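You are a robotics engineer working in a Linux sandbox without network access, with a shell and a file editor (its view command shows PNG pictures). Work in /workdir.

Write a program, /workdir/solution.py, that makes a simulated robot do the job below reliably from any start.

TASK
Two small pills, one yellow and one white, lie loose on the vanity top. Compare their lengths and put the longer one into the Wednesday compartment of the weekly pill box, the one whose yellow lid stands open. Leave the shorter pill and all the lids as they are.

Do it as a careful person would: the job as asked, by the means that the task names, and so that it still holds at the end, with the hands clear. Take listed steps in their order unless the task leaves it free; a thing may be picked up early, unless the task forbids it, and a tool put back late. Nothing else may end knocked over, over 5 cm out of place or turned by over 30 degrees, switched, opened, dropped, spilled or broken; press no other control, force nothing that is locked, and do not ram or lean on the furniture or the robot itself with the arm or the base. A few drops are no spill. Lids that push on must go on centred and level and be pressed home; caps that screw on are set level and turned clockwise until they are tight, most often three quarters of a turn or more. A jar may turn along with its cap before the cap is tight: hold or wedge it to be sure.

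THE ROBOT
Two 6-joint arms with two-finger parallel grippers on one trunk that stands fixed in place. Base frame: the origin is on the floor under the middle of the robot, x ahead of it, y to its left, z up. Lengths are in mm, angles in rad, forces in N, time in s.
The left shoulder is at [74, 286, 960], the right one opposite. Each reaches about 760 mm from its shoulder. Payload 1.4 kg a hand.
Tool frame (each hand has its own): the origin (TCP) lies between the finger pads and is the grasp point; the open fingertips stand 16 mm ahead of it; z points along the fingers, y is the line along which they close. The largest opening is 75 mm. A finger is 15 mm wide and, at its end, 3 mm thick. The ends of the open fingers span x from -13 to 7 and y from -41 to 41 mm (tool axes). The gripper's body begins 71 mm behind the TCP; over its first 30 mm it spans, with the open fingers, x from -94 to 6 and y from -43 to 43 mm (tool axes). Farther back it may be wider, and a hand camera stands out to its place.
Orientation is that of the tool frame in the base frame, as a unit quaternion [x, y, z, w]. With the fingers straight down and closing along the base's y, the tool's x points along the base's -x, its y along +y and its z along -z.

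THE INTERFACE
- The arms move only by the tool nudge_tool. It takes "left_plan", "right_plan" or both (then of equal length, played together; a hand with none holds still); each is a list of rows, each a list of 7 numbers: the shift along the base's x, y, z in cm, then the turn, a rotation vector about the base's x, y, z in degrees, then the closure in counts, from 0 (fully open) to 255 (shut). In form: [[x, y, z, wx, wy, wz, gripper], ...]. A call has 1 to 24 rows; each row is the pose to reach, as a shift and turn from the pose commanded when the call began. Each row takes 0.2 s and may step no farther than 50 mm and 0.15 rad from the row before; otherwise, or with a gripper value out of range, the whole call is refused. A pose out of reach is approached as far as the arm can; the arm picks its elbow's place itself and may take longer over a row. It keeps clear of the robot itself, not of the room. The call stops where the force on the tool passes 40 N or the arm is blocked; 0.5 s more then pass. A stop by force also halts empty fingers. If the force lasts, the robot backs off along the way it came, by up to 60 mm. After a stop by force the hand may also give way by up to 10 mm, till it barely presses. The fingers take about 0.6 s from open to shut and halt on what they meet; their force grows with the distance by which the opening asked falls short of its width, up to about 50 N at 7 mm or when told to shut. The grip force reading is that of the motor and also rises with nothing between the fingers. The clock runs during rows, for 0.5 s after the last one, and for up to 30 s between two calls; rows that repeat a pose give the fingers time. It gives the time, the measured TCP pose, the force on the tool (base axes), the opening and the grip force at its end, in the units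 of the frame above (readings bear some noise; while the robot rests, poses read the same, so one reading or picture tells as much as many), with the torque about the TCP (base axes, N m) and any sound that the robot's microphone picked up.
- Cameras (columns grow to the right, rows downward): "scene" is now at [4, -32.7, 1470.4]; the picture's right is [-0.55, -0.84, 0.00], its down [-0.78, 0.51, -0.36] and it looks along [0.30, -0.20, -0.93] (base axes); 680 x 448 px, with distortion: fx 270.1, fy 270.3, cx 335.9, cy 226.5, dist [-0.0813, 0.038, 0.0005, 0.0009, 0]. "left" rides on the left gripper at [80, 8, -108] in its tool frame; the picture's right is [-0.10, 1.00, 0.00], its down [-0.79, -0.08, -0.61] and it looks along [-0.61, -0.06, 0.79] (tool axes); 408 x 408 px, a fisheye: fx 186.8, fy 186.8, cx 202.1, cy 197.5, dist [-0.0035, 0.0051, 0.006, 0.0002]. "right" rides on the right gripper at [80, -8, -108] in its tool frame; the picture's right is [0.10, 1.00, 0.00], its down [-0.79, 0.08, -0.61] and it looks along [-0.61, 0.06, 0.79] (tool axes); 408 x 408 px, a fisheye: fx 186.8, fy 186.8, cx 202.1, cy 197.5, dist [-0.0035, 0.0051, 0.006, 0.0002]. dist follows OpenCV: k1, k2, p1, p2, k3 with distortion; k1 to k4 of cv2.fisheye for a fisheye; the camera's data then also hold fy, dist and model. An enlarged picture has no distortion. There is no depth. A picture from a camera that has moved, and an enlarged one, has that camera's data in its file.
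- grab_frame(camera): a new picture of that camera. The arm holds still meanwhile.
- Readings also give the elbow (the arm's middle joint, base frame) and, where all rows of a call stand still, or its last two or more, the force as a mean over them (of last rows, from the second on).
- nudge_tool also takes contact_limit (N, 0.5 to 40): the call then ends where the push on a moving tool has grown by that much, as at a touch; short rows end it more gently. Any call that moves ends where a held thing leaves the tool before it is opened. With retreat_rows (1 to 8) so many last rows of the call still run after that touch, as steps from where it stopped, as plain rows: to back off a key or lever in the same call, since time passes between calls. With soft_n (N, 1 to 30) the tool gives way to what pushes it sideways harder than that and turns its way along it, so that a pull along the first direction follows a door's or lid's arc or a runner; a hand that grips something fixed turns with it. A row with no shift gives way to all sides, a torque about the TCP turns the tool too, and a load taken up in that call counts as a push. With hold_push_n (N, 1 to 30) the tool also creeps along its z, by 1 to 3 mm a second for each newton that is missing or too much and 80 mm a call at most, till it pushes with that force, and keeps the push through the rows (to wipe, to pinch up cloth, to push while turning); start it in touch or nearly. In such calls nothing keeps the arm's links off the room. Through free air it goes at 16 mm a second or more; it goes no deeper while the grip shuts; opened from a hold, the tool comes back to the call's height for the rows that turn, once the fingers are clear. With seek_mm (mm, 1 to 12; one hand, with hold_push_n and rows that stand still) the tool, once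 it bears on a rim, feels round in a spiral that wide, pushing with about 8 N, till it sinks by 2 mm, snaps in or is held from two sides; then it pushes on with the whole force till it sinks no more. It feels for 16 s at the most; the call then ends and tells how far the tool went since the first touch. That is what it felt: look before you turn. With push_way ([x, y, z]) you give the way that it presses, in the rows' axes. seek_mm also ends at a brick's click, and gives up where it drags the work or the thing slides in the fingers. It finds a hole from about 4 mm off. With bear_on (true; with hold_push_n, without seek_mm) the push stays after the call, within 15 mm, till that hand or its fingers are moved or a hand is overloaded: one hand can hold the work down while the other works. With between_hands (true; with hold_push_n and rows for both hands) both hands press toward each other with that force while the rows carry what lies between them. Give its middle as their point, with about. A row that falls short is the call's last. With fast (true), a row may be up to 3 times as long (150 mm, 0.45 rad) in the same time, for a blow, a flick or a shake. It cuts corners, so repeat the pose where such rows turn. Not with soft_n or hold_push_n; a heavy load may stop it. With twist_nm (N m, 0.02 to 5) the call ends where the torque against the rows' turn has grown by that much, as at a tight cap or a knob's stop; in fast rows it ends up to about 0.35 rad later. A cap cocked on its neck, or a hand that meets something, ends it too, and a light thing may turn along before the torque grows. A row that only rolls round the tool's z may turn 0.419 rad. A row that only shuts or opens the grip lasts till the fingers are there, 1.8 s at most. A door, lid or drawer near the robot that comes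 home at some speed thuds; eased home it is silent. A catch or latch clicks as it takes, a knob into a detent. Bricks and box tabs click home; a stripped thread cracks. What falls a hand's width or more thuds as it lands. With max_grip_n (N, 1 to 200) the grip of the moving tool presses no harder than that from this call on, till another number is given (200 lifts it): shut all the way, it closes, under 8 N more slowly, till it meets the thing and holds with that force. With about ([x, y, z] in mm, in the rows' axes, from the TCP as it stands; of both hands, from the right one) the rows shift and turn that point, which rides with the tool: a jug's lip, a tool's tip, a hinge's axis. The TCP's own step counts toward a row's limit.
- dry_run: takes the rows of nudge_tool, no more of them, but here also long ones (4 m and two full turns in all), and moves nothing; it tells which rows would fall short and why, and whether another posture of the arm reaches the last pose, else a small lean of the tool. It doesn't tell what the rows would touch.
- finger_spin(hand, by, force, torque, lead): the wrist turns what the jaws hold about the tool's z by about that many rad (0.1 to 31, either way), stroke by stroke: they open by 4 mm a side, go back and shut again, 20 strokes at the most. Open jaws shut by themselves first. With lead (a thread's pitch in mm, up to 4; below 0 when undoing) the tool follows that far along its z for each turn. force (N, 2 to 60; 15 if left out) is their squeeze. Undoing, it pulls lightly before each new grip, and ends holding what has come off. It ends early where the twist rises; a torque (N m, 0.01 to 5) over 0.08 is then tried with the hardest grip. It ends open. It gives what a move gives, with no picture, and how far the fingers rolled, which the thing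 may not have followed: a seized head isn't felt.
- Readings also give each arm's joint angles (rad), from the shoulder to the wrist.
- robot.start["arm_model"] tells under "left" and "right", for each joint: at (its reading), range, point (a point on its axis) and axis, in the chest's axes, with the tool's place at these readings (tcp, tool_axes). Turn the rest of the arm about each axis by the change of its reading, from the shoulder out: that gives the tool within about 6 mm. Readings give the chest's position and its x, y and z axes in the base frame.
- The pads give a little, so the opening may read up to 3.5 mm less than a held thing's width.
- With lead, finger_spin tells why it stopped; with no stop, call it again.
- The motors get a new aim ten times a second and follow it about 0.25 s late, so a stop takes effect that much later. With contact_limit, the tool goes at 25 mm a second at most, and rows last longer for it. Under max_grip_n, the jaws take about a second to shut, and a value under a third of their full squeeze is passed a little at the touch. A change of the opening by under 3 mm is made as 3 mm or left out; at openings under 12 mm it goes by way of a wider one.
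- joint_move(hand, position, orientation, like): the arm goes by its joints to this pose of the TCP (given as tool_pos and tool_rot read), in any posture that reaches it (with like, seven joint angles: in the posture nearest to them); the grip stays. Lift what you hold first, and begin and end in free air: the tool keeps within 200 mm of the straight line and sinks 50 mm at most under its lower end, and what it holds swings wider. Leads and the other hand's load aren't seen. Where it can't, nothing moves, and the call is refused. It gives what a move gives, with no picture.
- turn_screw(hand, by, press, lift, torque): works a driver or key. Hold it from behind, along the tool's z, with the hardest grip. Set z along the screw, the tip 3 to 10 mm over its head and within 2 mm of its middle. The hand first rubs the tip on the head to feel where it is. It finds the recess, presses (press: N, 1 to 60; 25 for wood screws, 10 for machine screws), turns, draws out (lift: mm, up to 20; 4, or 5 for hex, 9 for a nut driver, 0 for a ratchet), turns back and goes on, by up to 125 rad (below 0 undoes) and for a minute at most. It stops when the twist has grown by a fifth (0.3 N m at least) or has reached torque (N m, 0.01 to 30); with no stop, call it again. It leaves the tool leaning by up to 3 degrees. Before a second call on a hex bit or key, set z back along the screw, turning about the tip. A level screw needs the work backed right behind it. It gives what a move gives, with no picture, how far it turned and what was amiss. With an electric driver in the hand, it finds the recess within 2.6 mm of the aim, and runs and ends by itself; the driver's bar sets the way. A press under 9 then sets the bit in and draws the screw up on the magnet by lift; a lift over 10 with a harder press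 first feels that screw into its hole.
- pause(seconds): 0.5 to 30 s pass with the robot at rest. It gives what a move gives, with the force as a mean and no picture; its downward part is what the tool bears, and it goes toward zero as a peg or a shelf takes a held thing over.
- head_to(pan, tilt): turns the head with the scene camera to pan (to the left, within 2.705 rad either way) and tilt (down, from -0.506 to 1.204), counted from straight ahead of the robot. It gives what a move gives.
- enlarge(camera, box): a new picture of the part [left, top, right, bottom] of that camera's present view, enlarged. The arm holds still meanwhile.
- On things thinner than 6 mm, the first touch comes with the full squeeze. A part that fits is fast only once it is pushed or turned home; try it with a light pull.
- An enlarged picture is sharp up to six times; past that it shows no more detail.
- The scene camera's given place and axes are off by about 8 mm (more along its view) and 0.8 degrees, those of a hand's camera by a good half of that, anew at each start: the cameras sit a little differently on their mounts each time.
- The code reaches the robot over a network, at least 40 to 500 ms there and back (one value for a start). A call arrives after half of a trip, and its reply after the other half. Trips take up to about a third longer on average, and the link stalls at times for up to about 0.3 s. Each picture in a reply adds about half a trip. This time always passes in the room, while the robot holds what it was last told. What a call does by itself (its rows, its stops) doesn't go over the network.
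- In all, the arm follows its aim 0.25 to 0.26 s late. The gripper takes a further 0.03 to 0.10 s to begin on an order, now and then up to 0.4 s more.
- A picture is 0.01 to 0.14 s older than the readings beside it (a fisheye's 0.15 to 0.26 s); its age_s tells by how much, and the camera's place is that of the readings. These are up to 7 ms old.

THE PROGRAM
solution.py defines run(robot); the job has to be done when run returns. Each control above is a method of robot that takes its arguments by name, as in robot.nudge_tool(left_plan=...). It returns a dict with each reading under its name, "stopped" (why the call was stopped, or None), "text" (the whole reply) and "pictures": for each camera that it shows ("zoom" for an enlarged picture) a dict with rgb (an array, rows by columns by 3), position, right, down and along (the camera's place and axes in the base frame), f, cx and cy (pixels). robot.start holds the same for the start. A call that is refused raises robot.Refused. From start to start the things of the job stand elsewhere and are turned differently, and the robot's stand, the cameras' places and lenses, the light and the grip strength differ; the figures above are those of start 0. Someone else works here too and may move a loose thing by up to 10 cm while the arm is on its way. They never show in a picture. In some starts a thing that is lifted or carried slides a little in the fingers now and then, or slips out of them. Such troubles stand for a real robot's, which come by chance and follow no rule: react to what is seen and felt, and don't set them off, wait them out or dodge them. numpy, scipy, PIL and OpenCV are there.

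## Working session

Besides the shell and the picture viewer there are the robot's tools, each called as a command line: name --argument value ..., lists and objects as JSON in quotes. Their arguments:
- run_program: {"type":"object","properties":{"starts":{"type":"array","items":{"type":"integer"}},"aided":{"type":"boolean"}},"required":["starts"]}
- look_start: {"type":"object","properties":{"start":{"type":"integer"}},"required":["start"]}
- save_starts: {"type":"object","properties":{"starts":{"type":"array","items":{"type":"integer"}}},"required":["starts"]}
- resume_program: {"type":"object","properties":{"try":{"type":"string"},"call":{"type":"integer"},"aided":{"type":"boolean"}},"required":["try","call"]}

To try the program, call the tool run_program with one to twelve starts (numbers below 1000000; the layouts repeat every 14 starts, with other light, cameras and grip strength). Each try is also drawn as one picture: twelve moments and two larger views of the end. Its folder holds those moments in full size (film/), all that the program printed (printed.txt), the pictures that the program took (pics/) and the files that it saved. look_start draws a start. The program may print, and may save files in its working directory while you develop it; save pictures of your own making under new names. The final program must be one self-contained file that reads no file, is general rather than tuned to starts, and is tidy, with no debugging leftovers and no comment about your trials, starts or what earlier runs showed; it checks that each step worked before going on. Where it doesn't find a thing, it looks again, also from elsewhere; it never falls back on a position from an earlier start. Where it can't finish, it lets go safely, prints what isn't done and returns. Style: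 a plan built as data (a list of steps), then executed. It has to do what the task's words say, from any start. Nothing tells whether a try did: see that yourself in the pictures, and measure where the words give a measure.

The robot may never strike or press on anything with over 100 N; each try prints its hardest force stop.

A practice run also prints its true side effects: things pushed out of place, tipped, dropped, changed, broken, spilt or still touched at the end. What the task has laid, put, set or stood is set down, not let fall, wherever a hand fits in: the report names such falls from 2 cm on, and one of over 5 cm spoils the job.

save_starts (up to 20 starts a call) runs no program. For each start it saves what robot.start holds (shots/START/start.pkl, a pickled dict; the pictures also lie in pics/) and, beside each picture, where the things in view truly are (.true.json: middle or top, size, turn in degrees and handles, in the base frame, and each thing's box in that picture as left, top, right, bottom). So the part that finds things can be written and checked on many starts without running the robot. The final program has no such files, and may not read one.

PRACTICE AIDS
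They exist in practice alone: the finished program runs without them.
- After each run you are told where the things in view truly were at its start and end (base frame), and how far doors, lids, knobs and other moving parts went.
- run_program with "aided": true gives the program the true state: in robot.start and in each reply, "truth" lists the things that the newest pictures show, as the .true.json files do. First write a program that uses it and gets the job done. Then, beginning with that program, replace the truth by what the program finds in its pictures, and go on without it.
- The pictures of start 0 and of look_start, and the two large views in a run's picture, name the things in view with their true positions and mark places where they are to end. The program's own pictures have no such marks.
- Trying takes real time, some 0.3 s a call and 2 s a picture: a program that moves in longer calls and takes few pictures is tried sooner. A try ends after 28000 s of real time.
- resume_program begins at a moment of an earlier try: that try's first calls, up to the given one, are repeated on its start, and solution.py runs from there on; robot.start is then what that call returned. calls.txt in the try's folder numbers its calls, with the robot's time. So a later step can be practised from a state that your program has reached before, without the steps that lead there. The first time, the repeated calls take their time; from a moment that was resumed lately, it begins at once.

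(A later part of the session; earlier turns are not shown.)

View /workdir/pics/a.png

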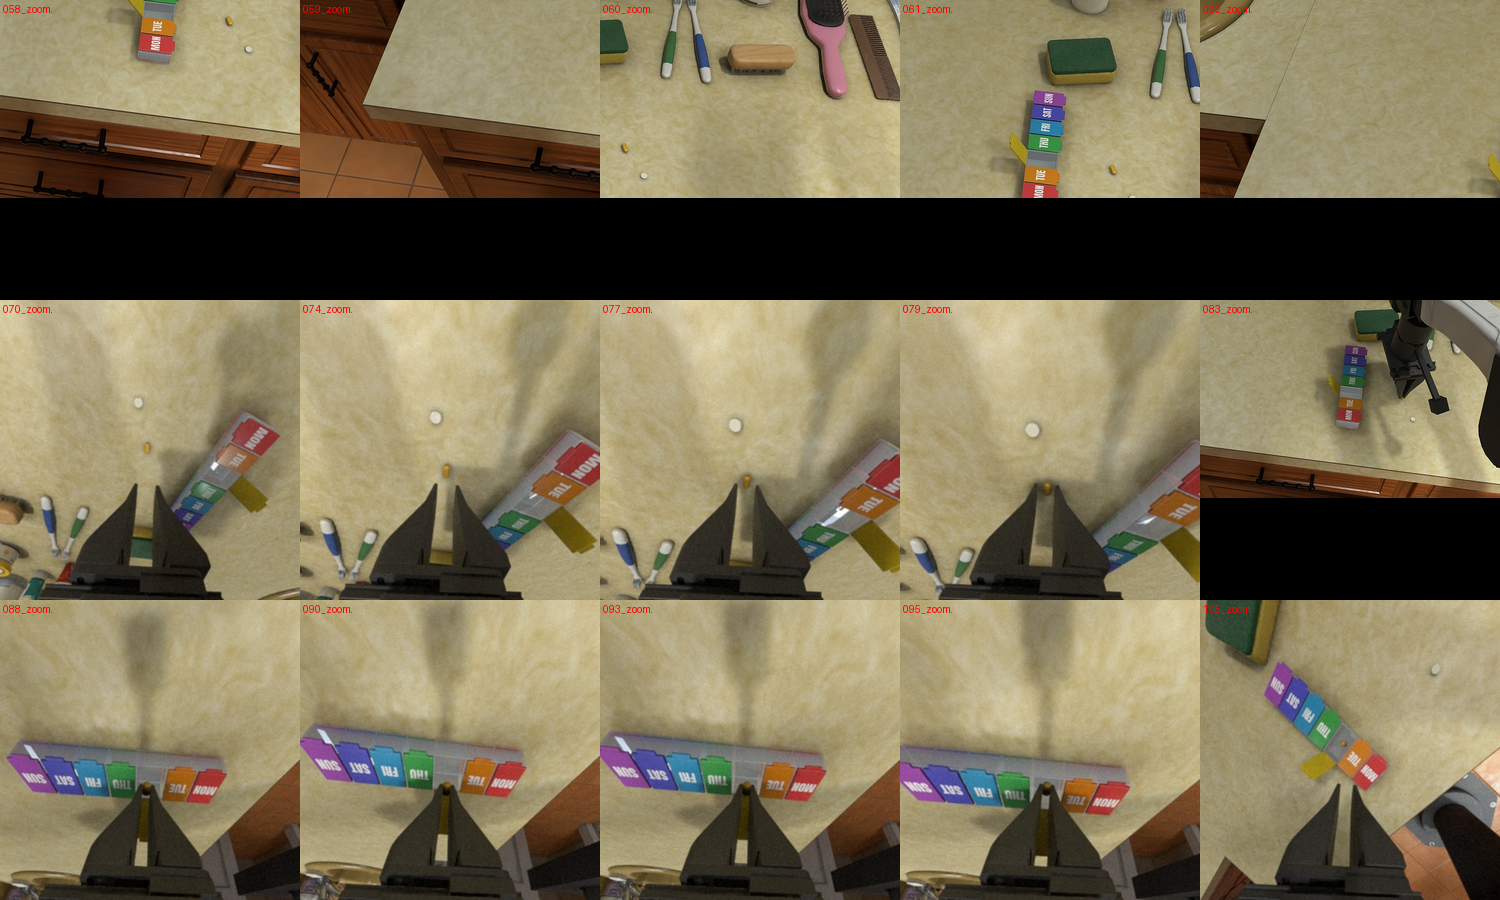

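run_program --starts '[11208,12609,14010,15411,16812,18213,19614]'

```text
start 11208: the program ran to its end; ended at 156 s after 60 calls; force stops 0; side effects: none; picture: runs/028_start11208/film.png
truly, at the start (base frame, mm): Wednesday well top [485.0, -89.0, 802.0], turned -98.0 degrees; Sunday lid middle [469.0, -192.0, 824.0], turned to -0.0 degrees (shut 0.0, open 125.0); Saturday lid middle [472.0, -166.0, 824.0], turned to -0.0 degrees (shut 0.0, open 125.0); Friday lid middle [476.0, -140.0, 824.0], turned to -0.0 degrees (shut 0.0, open 125.0); Thursday lid middle [480.0, -115.0, 824.0], turned to -0.0 degrees (shut 0.0, open 125.0); pill box middle [481.0, -115.0, 811.0], turned -98.0 degrees; Wednesday lid middle [517.0, -94.0, 842.0], turned to 120.0 degrees (shut 0.0, open 125.0); Tuesday lid middle [487.0, -63.0, 824.0], turned to -0.0 degrees (shut 0.0, open 125.0); Monday lid middle [491.0, -38.0, 824.0], turned to -0.0 degrees (shut 0.0, open 125.0); nail brush middle [640.0, -253.0, 817.0], turned -79.0 degrees; toothbrush middle [685.0, -165.0, 808.0], turned 8.0 degrees; toothbrush middle [683.0, -126.0, 808.0], turned -5.0 degrees; sponge middle [626.0, -4.0, 816.0]; dental drawer middle [543.0, -349.0, 650.0], slid to 0.0 (shut 0.0, open 380.0); grooming drawer middle [516.0, 141.0, 650.0], slid to 0.0 (shut 0.0, open 380.0)
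truly, at the end (base frame, mm): fish oil capsule middle [478.0, -90.0, 807.0], turned -10.0 degrees; Wednesday well top [484.0, -90.0, 802.0], turned -98.0 degrees; Sunday lid middle [469.0, -192.0, 824.0], turned to -0.0 degrees (shut 0.0, open 125.0); Saturday lid middle [472.0, -167.0, 824.0], turned to -0.0 degrees (shut 0.0, open 125.0); Friday lid middle [476.0, -141.0, 824.0], turned to -0.0 degrees (shut 0.0, open 125.0); vitamin tablet middle [411.0, -96.0, 802.0], turned -87.0 degrees; Thursday lid middle [480.0, -115.0, 824.0], turned to -0.0 degrees (shut 0.0, open 125.0); pill box middle [481.0, -115.0, 811.0], turned -98.0 degrees
truly, parts that move: Sunday lid turns from 0 (shut) to 125 (open) degrees: -0 at the start, -0 to -0 on the way, -0 at the end; Saturday lid turns from 0 (shut) to 125 (open) degrees: -0 at the start, -0 to -0 on the way, -0 at the end; Friday lid turns from 0 (shut) to 125 (open) degrees: -0 at the start, -0 to -0 on the way, -0 at the end; Thursday lid turns from 0 (shut) to 125 (open) degrees: -0 at the start, -0 to -0 on the way, -0 at the end; Wednesday lid turns from 0 (shut) to 125 (open) degrees: 120 at the start, 120 to 120 on the way, 120 at the end; Tuesday lid turns from 0 (shut) to 125 (open) degrees: -0 at the start, -0 to -0 on the way, -0 at the end; Monday lid turns from 0 (shut) to 125 (open) degrees: -0 at the start, -0 to -0 on the way, -0 at the end; dental drawer slides from 0 (shut) to 380 (open) mm: 0 at the start, 0 to 0 on the way, 0 at the end
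the white pill is 9 mm long, the yellow pill is 15 mm long
done: the yellow pill is in the Wednesday well

start 12609: the program ran to its end; ended at 159 s after 60 calls; force stops 0; side effects: none; picture: runs/028_start12609/film.png
truly, at the start (base frame, mm): Wednesday well top [499.0, 6.0, 802.0], turned 176.0 degrees; Sunday lid middle [395.0, 13.0, 824.0], turned to -0.0 degrees (shut 0.0, open 125.0); Saturday lid middle [421.0, 12.0, 824.0], turned to -0.0 degrees (shut 0.0, open 125.0); Friday lid middle [447.0, 10.0, 824.0], turned to -0.0 degrees (shut 0.0, open 125.0); Thursday lid middle [473.0, 8.0, 824.0], turned to -0.0 degrees (shut 0.0, open 125.0); Wednesday lid middle [496.0, -27.0, 842.0], turned to 120.0 degrees (shut 0.0, open 125.0); pill box middle [473.0, 7.0, 811.0], turned 176.0 degrees; Tuesday lid middle [525.0, 5.0, 824.0], turned to -0.0 degrees (shut 0.0, open 125.0); Monday lid middle [550.0, 3.0, 824.0], turned to -0.0 degrees (shut 0.0, open 125.0); nail brush middle [674.0, -274.0, 817.0], turned -80.0 degrees; sponge middle [666.0, -24.0, 816.0]
truly, at the end (base frame, mm): fish oil capsule middle [498.0, 7.0, 807.0], turned -95.0 degrees; Wednesday well top [498.0, 6.0, 802.0], turned 176.0 degrees; vitamin tablet middle [449.0, -111.0, 802.0], turned -88.0 degrees
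truly, parts that move: Sunday lid turns from 0 (shut) to 125 (open) degrees: -0 at the start, -0 to -0 on the way, 0 at the end; Saturday lid turns from 0 (shut) to 125 (open) degrees: -0 at the start, -0 to -0 on the way, -0 at the end; Friday lid turns from 0 (shut) to 125 (open) degrees: -0 at the start, -0 to -0 on the way, -0 at the end; Thursday lid turns from 0 (shut) to 125 (open) degrees: -0 at the start, -0 to -0 on the way, -0 at the end; Wednesday lid turns from 0 (shut) to 125 (open) degrees: 120 at the start, 120 to 120 on the way, 120 at the end; Tuesday lid turns from 0 (shut) to 125 (open) degrees: -0 at the start, -0 to -0 on the way, -0 at the end; Monday lid turns from 0 (shut) to 125 (open) degrees: -0 at the start, -0 to -0 on the way, -0 at the end; dental drawer slides from 0 (shut) to 380 (open) mm: 0 at the start, 0 to 0 on the way, 0 at the end
the white pill is 8 mm long, the yellow pill is 15 mm long
done: the yellow pill is in the Wednesday well

start 14010: the program ran to its end; ended at 137 s after 55 calls; force stops 0; side effects: none; picture: runs/028_start14010/film.png
truly, at the start (base frame, mm): Wednesday well top [412.0, -50.0, 802.0], turned 179.0 degrees; Sunday lid middle [308.0, -46.0, 824.0], turned to -0.0 degrees (shut 0.0, open 125.0); Saturday lid middle [334.0, -47.0, 824.0], turned to -0.0 degrees (shut 0.0, open 125.0); Friday lid middle [360.0, -48.0, 824.0], turned to -0.0 degrees (shut 0.0, open 125.0); Wednesday lid middle [411.0, -82.0, 842.0], turned to 120.0 degrees (shut 0.0, open 125.0); Thursday lid middle [386.0, -48.0, 824.0], turned to -0.0 degrees (shut 0.0, open 125.0); pill box middle [386.0, -49.0, 811.0], turned 179.0 degrees; Tuesday lid middle [438.0, -50.0, 824.0], turned to -0.0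 degrees (shut 0.0, open 125.0); Monday lid middle [464.0, -50.0, 824.0], turned to -0.0 degrees (shut 0.0, open 125.0); nail brush middle [604.0, -283.0, 817.0], turned -86.0 degrees; toothbrush middle [661.0, -202.0, 808.0], turned 1.0 degrees; toothbrush middle [663.0, -162.0, 808.0], turned -12.0 degrees; sponge middle [623.0, -34.0, 816.0]; dental drawer middle [496.0, -365.0, 650.0], slid to 0.0 (shut 0.0, open 380.0)
truly, at the end (base frame, mm): fish oil capsule middle [412.0, -53.0, 807.0], turned -95.0 degrees; Wednesday well top [412.0, -50.0, 802.0], turned 179.0 degrees; vitamin tablet middle [398.0, -97.0, 802.0], turned -94.0 degrees; Wednesday lid middle [411.0, -82.0, 842.0], turned to 120.0 degrees (shut 0.0, open 125.0); Sunday lid middle [308.0, -47.0, 824.0], turned to -0.0 degrees (shut 0.0, open 125.0); Saturday lid middle [334.0, -47.0, 824.0], turned to -0.0 degrees (shut 0.0, open 125.0); Friday lid middle [360.0, -48.0, 824.0], turned to -0.0 degrees (shut 0.0, open 125.0); nail brush middle [604.0, -283.0, 817.0], turned -86.0 degrees; Thursday lid middle [386.0, -48.0, 824.0], turned to -0.0 degrees (shut 0.0, open 125.0); dental drawer middle [496.0, -365.0, 650.0], slid to 0.0 (shut 0.0, open 380.0); pill box middle [386.0, -49.0, 811.0], turned 179.0 degrees
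truly, parts that move: Sunday lid turns from 0 (shut) to 125 (open) degrees: -0 at the start, -0 to -0 on the way, -0 at the end; Saturday lid turns from 0 (shut) to 125 (open) degrees: -0 at the start, -0 to -0 on the way, -0 at the end; Friday lid turns from 0 (shut) to 125 (open) degrees: -0 at the start, -0 to -0 on the way, -0 at the end; Wednesday lid turns from 0 (shut) to 125 (open) degrees: 120 at the start, 120 to 120 on the way, 120 at the end; Thursday lid turns from 0 (shut) to 125 (open) degrees: -0 at the start, -0 to -0 on the way, -0 at the end; Tuesday lid turns from 0 (shut) to 125 (open) degrees: -0 at the start, -0 to -0 on the way, -0 at the end; Monday lid turns from 0 (shut) to 125 (open) degrees: -0 at the start, -0 to -0 on the way, -0 at the end; dental drawer slides from 0 (shut) to 380 (open) mm: 0 at the start, 0 to 0 on the way, 0 at the end
the white pill is 8 mm long, the yellow pill is 15 mm long
done: the yellow pill is in the Wednesday well

start 15411: the program ran to its end; ended at 166 s after 66 calls; force stops 0; side effects: none; picture: runs/028_start15411/film.png
truly, at the start (base frame, mm): Wednesday well top [498.0, -131.0, 802.0], turned 105.0 degrees; Sunday lid middle [472.0, -30.0, 824.0], turned to -0.0 degrees (shut 0.0, open 125.0); Monday lid middle [512.0, -181.0, 824.0], turned to -0.0 degrees (shut 0.0, open 125.0); Saturday lid middle [479.0, -55.0, 824.0], turned to -0.0 degrees (shut 0.0, open 125.0); Tuesday lid middle [505.0, -156.0, 824.0], turned to -0.0 degrees (shut 0.0, open 125.0); Thursday lid middle [492.0, -106.0, 824.0], turned to -0.0 degrees (shut 0.0, open 125.0); Friday lid middle [485.0, -80.0, 824.0], turned to -0.0 degrees (shut 0.0, open 125.0); pill box middle [491.0,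 -106.0, 811.0], turned 105.0 degrees; nail brush middle [610.0, -345.0, 817.0], turned -88.0 degrees; toothbrush middle [668.0, -265.0, 808.0], turned -1.0 degrees; toothbrush middle [673.0, -225.0, 808.0], turned -14.0 degrees; sponge middle [636.0, -96.0, 816.0]; dental drawer middle [499.0, -423.0, 650.0], slid to 0.0 (shut 0.0, open 380.0)
truly, at the end (base frame, mm): fish oil capsule middle [497.0, -132.0, 807.0], turned 31.0 degrees; Wednesday well top [498.0, -131.0, 802.0], turned 105.0 degrees; vitamin tablet middle [409.0, -153.0, 802.0], turned -96.0 degrees; Wednesday lid middle [466.0, -139.0, 842.0], turned to 120.0 degrees (shut 0.0, open 125.0); Monday lid middle [512.0, -181.0, 824.0], turned to -0.0 degrees (shut 0.0, open 125.0); Tuesday lid middle [505.0, -156.0, 824.0], turned to -0.0 degrees (shut 0.0, open 125.0); nail brush middle [610.0, -345.0, 817.0], turned -88.0 degrees; Thursday lid middle [492.0, -106.0, 824.0], turned to -0.0 degrees (shut 0.0, open 125.0); dental drawer middle [499.0, -423.0, 650.0], slid to 0.0 (shut 0.0, open 380.0); pill box middle [491.0, -106.0, 811.0], turned 105.0 degrees; Friday lid middle [485.0, -80.0, 824.0], turned to -0.0 degrees (shut 0.0, open 125.0)
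truly, parts that move: Sunday lid turns from 0 (shut) to 125 (open) degrees: -0 at the start, -0 to -0 on the way, -0 at the end; Monday lid turns from 0 (shut) to 125 (open) degrees: -0 at the start, -0 to -0 on the way, -0 at the end; Saturday lid turns from 0 (shut) to 125 (open) degrees: -0 at the start, -0 to -0 on the way, -0 at the end; Tuesday lid turns from 0 (shut) to 125 (open) degrees: -0 at the start, -0 to -0 on the way, -0 at the end; Thursday lid turns from 0 (shut) to 125 (open) degrees: -0 at the start, -0 to -0 on the way, -0 at the end; Friday lid turns from 0 (shut) to 125 (open) degrees: -0 at the start, -0 to -0 on the way, -0 at the end; dental drawer slides from 0 (shut) to 380 (open) mm: 0 at the start, 0 to 0 on the way, 0 at the end; Wednesday lid turns from 0 (shut) to 125 (open) degrees: 120 at the start, 120 to 120 on the way, 120 at the end
the yellow pill is 16 mm long, the white pill is 8 mm long
done: the yellow pill is in the Wednesday well

start 16812: the program ran to its end; ended at 140 s after 59 calls; force stops 0; side effects: none; picture: runs/028_start16812/film.png
truly, at the start (base frame, mm): Wednesday well top [445.0, 46.0, 802.0], turned -92.0 degrees; Tuesday lid middle [445.0, 72.0, 824.0], turned to -0.0 degrees (shut 0.0, open 125.0); Monday lid middle [446.0, 98.0, 824.0], turned to -0.0 degrees (shut 0.0, open 125.0); Thursday lid middle [443.0, 20.0, 824.0], turned to -0.0 degrees (shut 0.0, open 125.0); Friday lid middle [443.0, -6.0, 824.0], turned to -0.0 degrees (shut 0.0, open 125.0); Wednesday lid middle [478.0, 45.0, 842.0], turned to 120.0 degrees (shut 0.0, open 125.0); pill box middle [444.0, 20.0, 811.0], turned -92.0 degrees; Saturday lid middle [442.0, -32.0, 824.0], turned to -0.0 degrees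 (shut 0.0, open 125.0); Sunday lid middle [441.0, -58.0, 824.0], turned to -0.0 degrees (shut 0.0, open 125.0); sponge middle [652.0, 17.0, 816.0]
truly, at the end (base frame, mm): fish oil capsule middle [443.0, 46.0, 807.0], turned 178.0 degrees; Wednesday well top [445.0, 46.0, 802.0], turned -92.0 degrees; Monday lid middle [446.0, 98.0, 824.0], turned to -0.0 degrees (shut 0.0, open 125.0); vitamin tablet middle [441.0, -85.0, 802.0], turned -84.0 degrees; Tuesday lid middle [445.0, 72.0, 824.0], turned to -0.0 degrees (shut 0.0, open 125.0)
truly, parts that move: Tuesday lid turns from 0 (shut) to 125 (open) degrees: -0 at the start, -0 to -0 on the way, -0 at the end; Monday lid turns from 0 (shut) to 125 (open) degrees: -0 at the start, -0 to -0 on the way, -0 at the end; Thursday lid turns from 0 (shut) to 125 (open) degrees: -0 at the start, -0 to -0 on the way, -0 at the end; Friday lid turns from 0 (shut) to 125 (open) degrees: -0 at the start, -0 to -0 on the way, -0 at the end; Wednesday lid turns from 0 (shut) to 125 (open) degrees: 120 at the start, 120 to 120 on the way, 120 at the end; Saturday lid turns from 0 (shut) to 125 (open) degrees: -0 at the start, -0 to -0 on the way, -0 at the end; Sunday lid turns from 0 (shut) to 125 (open) degrees: -0 at the start, -0 to -0 on the way, -0 at the end; dental drawer slides from 0 (shut) to 380 (open) mm: 0 at the start, 0 to 0 on the way, 0 at the end
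the white pill is 8 mm long, the yellow pill is 16 mm long
done: the yellow pill is in the Wednesday well

start 18213: the program ran to its end; ended at 155 s after 63 calls; force stops 0; side effects: none; picture: runs/028_start18213/film.png
truly, at the start (base frame, mm): Wednesday well top [511.0, 56.0, 802.0], turned -97.0 degrees; Monday lid middle [517.0, 108.0, 824.0], turned to -0.0 degrees (shut 0.0, open 125.0); Tuesday lid middle [514.0, 82.0, 824.0], turned to -0.0 degrees (shut 0.0, open 125.0); Sunday lid middle [497.0, -47.0, 824.0], turned to -0.0 degrees (shut 0.0, open 125.0); Saturday lid middle [501.0, -21.0, 824.0], turned to -0.0 degrees (shut 0.0, open 125.0); Friday lid middle [504.0, 5.0, 824.0], turned to -0.0 degrees (shut 0.0, open 125.0); Thursday lid middle [507.0, 30.0, 824.0], turned to -0.0 degrees (shut 0.0, open 125.0); Wednesday lid middle [544.0, 52.0, 842.0], turned to 120.0 degrees (shut 0.0, open 125.0); pill box middle [508.0, 30.0, 811.0], turned -97.0 degrees; grooming drawer middle [573.0, 167.0, 650.0], slid to 0.0 (shut 0.0, open 380.0)
truly, at the end (base frame, mm): fish oil capsule middle [509.0, 56.0, 807.0], turned -8.0 degrees; Wednesday well top [511.0, 56.0, 802.0], turned -97.0 degrees
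truly, parts that move: Monday lid turns from 0 (shut) to 125 (open) degrees: -0 at the start, -0 to -0 on the way, 0 at the end; Tuesday lid turns from 0 (shut) to 125 (open) degrees: -0 at the start, -0 to -0 on the way, -0 at the end; Sunday lid turns from 0 (shut) to 125 (open) degrees: -0 at the start, -0 to -0 on the way, -0 at the end; Saturday lid turns from 0 (shut) to 125 (open) degrees: -0 at the start, -0 to -0 on the way, -0 at the end; Friday lid turns from 0 (shut) to 125 (open) degrees: -0 at the start, -0 to -0 on the way, -0 at the end; Thursday lid turns from 0 (shut) to 125 (open) degrees: -0 at the start, -0 to -0 on the way, -0 at the end; Wednesday lid turns from 0 (shut) to 125 (open) degrees: 120 at the start, 120 to 120 on the way, 120 at the end; grooming drawer slides from 0 (shut) to 380 (open) mm: 0 at the start, 0 to 0 on the way, 0 at the end
the white pill is 9 mm long, the yellow pill is 15 mm long
done: the yellow pill is in the Wednesday well

start 19614: the program ran to its end; ended at 144 s after 62 calls; force stops 0; side effects: none; picture: runs/028_start19614/film.png
truly, at the start (base frame, mm): Wednesday well top [461.0, -40.0, 802.0], turned -46.0 degrees; Monday lid middle [424.0, -4.0, 824.0], turned to -0.0 degrees (shut 0.0, open 125.0); Tuesday lid middle [442.0, -22.0, 824.0], turned to -0.0 degrees (shut 0.0, open 125.0); Wednesday lid middle [485.0, -18.0, 842.0], turned to 120.0 degrees (shut 0.0, open 125.0); Thursday lid middle [479.0, -60.0, 824.0], turned to -0.0 degrees (shut 0.0, open 125.0); Friday lid middle [497.0, -78.0, 824.0], turned to -0.0 degrees (shut 0.0, open 125.0); pill box middle [479.0, -59.0, 811.0], turned -46.0 degrees; Saturday lid middle [515.0, -97.0, 824.0], turned to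 -0.0 degrees (shut 0.0, open 125.0); Sunday lid middle [533.0, -116.0, 824.0], turned to -0.0 degrees (shut 0.0, open 125.0); nail brush middle [672.0, -361.0, 817.0], turned -86.0 degrees
truly, at the end (base frame, mm): fish oil capsule middle [460.0, -41.0, 807.0], turned 46.0 degrees; Wednesday well top [461.0, -40.0, 802.0], turned -46.0 degrees; vitamin tablet middle [464.0, -177.0, 802.0], turned -94.0 degrees
truly, parts that move: Monday lid turns from 0 (shut) to 125 (open) degrees: -0 at the start, -0 to -0 on the way, -0 at the end; Tuesday lid turns from 0 (shut) to 125 (open) degrees: -0 at the start, -0 to -0 on the way, -0 at the end; Wednesday lid turns from 0 (shut) to 125 (open) degrees: 120 at the start, 120 to 120 on the way, 120 at the end; Thursday lid turns from 0 (shut) to 125 (open) degrees: -0 at the start, -0 to -0 on the way, -0 at the end; Friday lid turns from 0 (shut) to 125 (open) degrees: -0 at the start, -0 to -0 on the way, -0 at the end; Saturday lid turns from 0 (shut) to 125 (open) degrees: -0 at the start, -0 to -0 on the way, -0 at the end; Sunday lid turns from 0 (shut) to 125 (open) degrees: -0 at the start, -0 to -0 on the way, -0 at the end; dental drawer slides from 0 (shut) to 380 (open) mm: 0 at the start, 0 to 0 on the way, 0 at the end
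the white pill is 8 mm long, the yellow pill is 15 mm long
done: the yellow pill is in the Wednesday well
```

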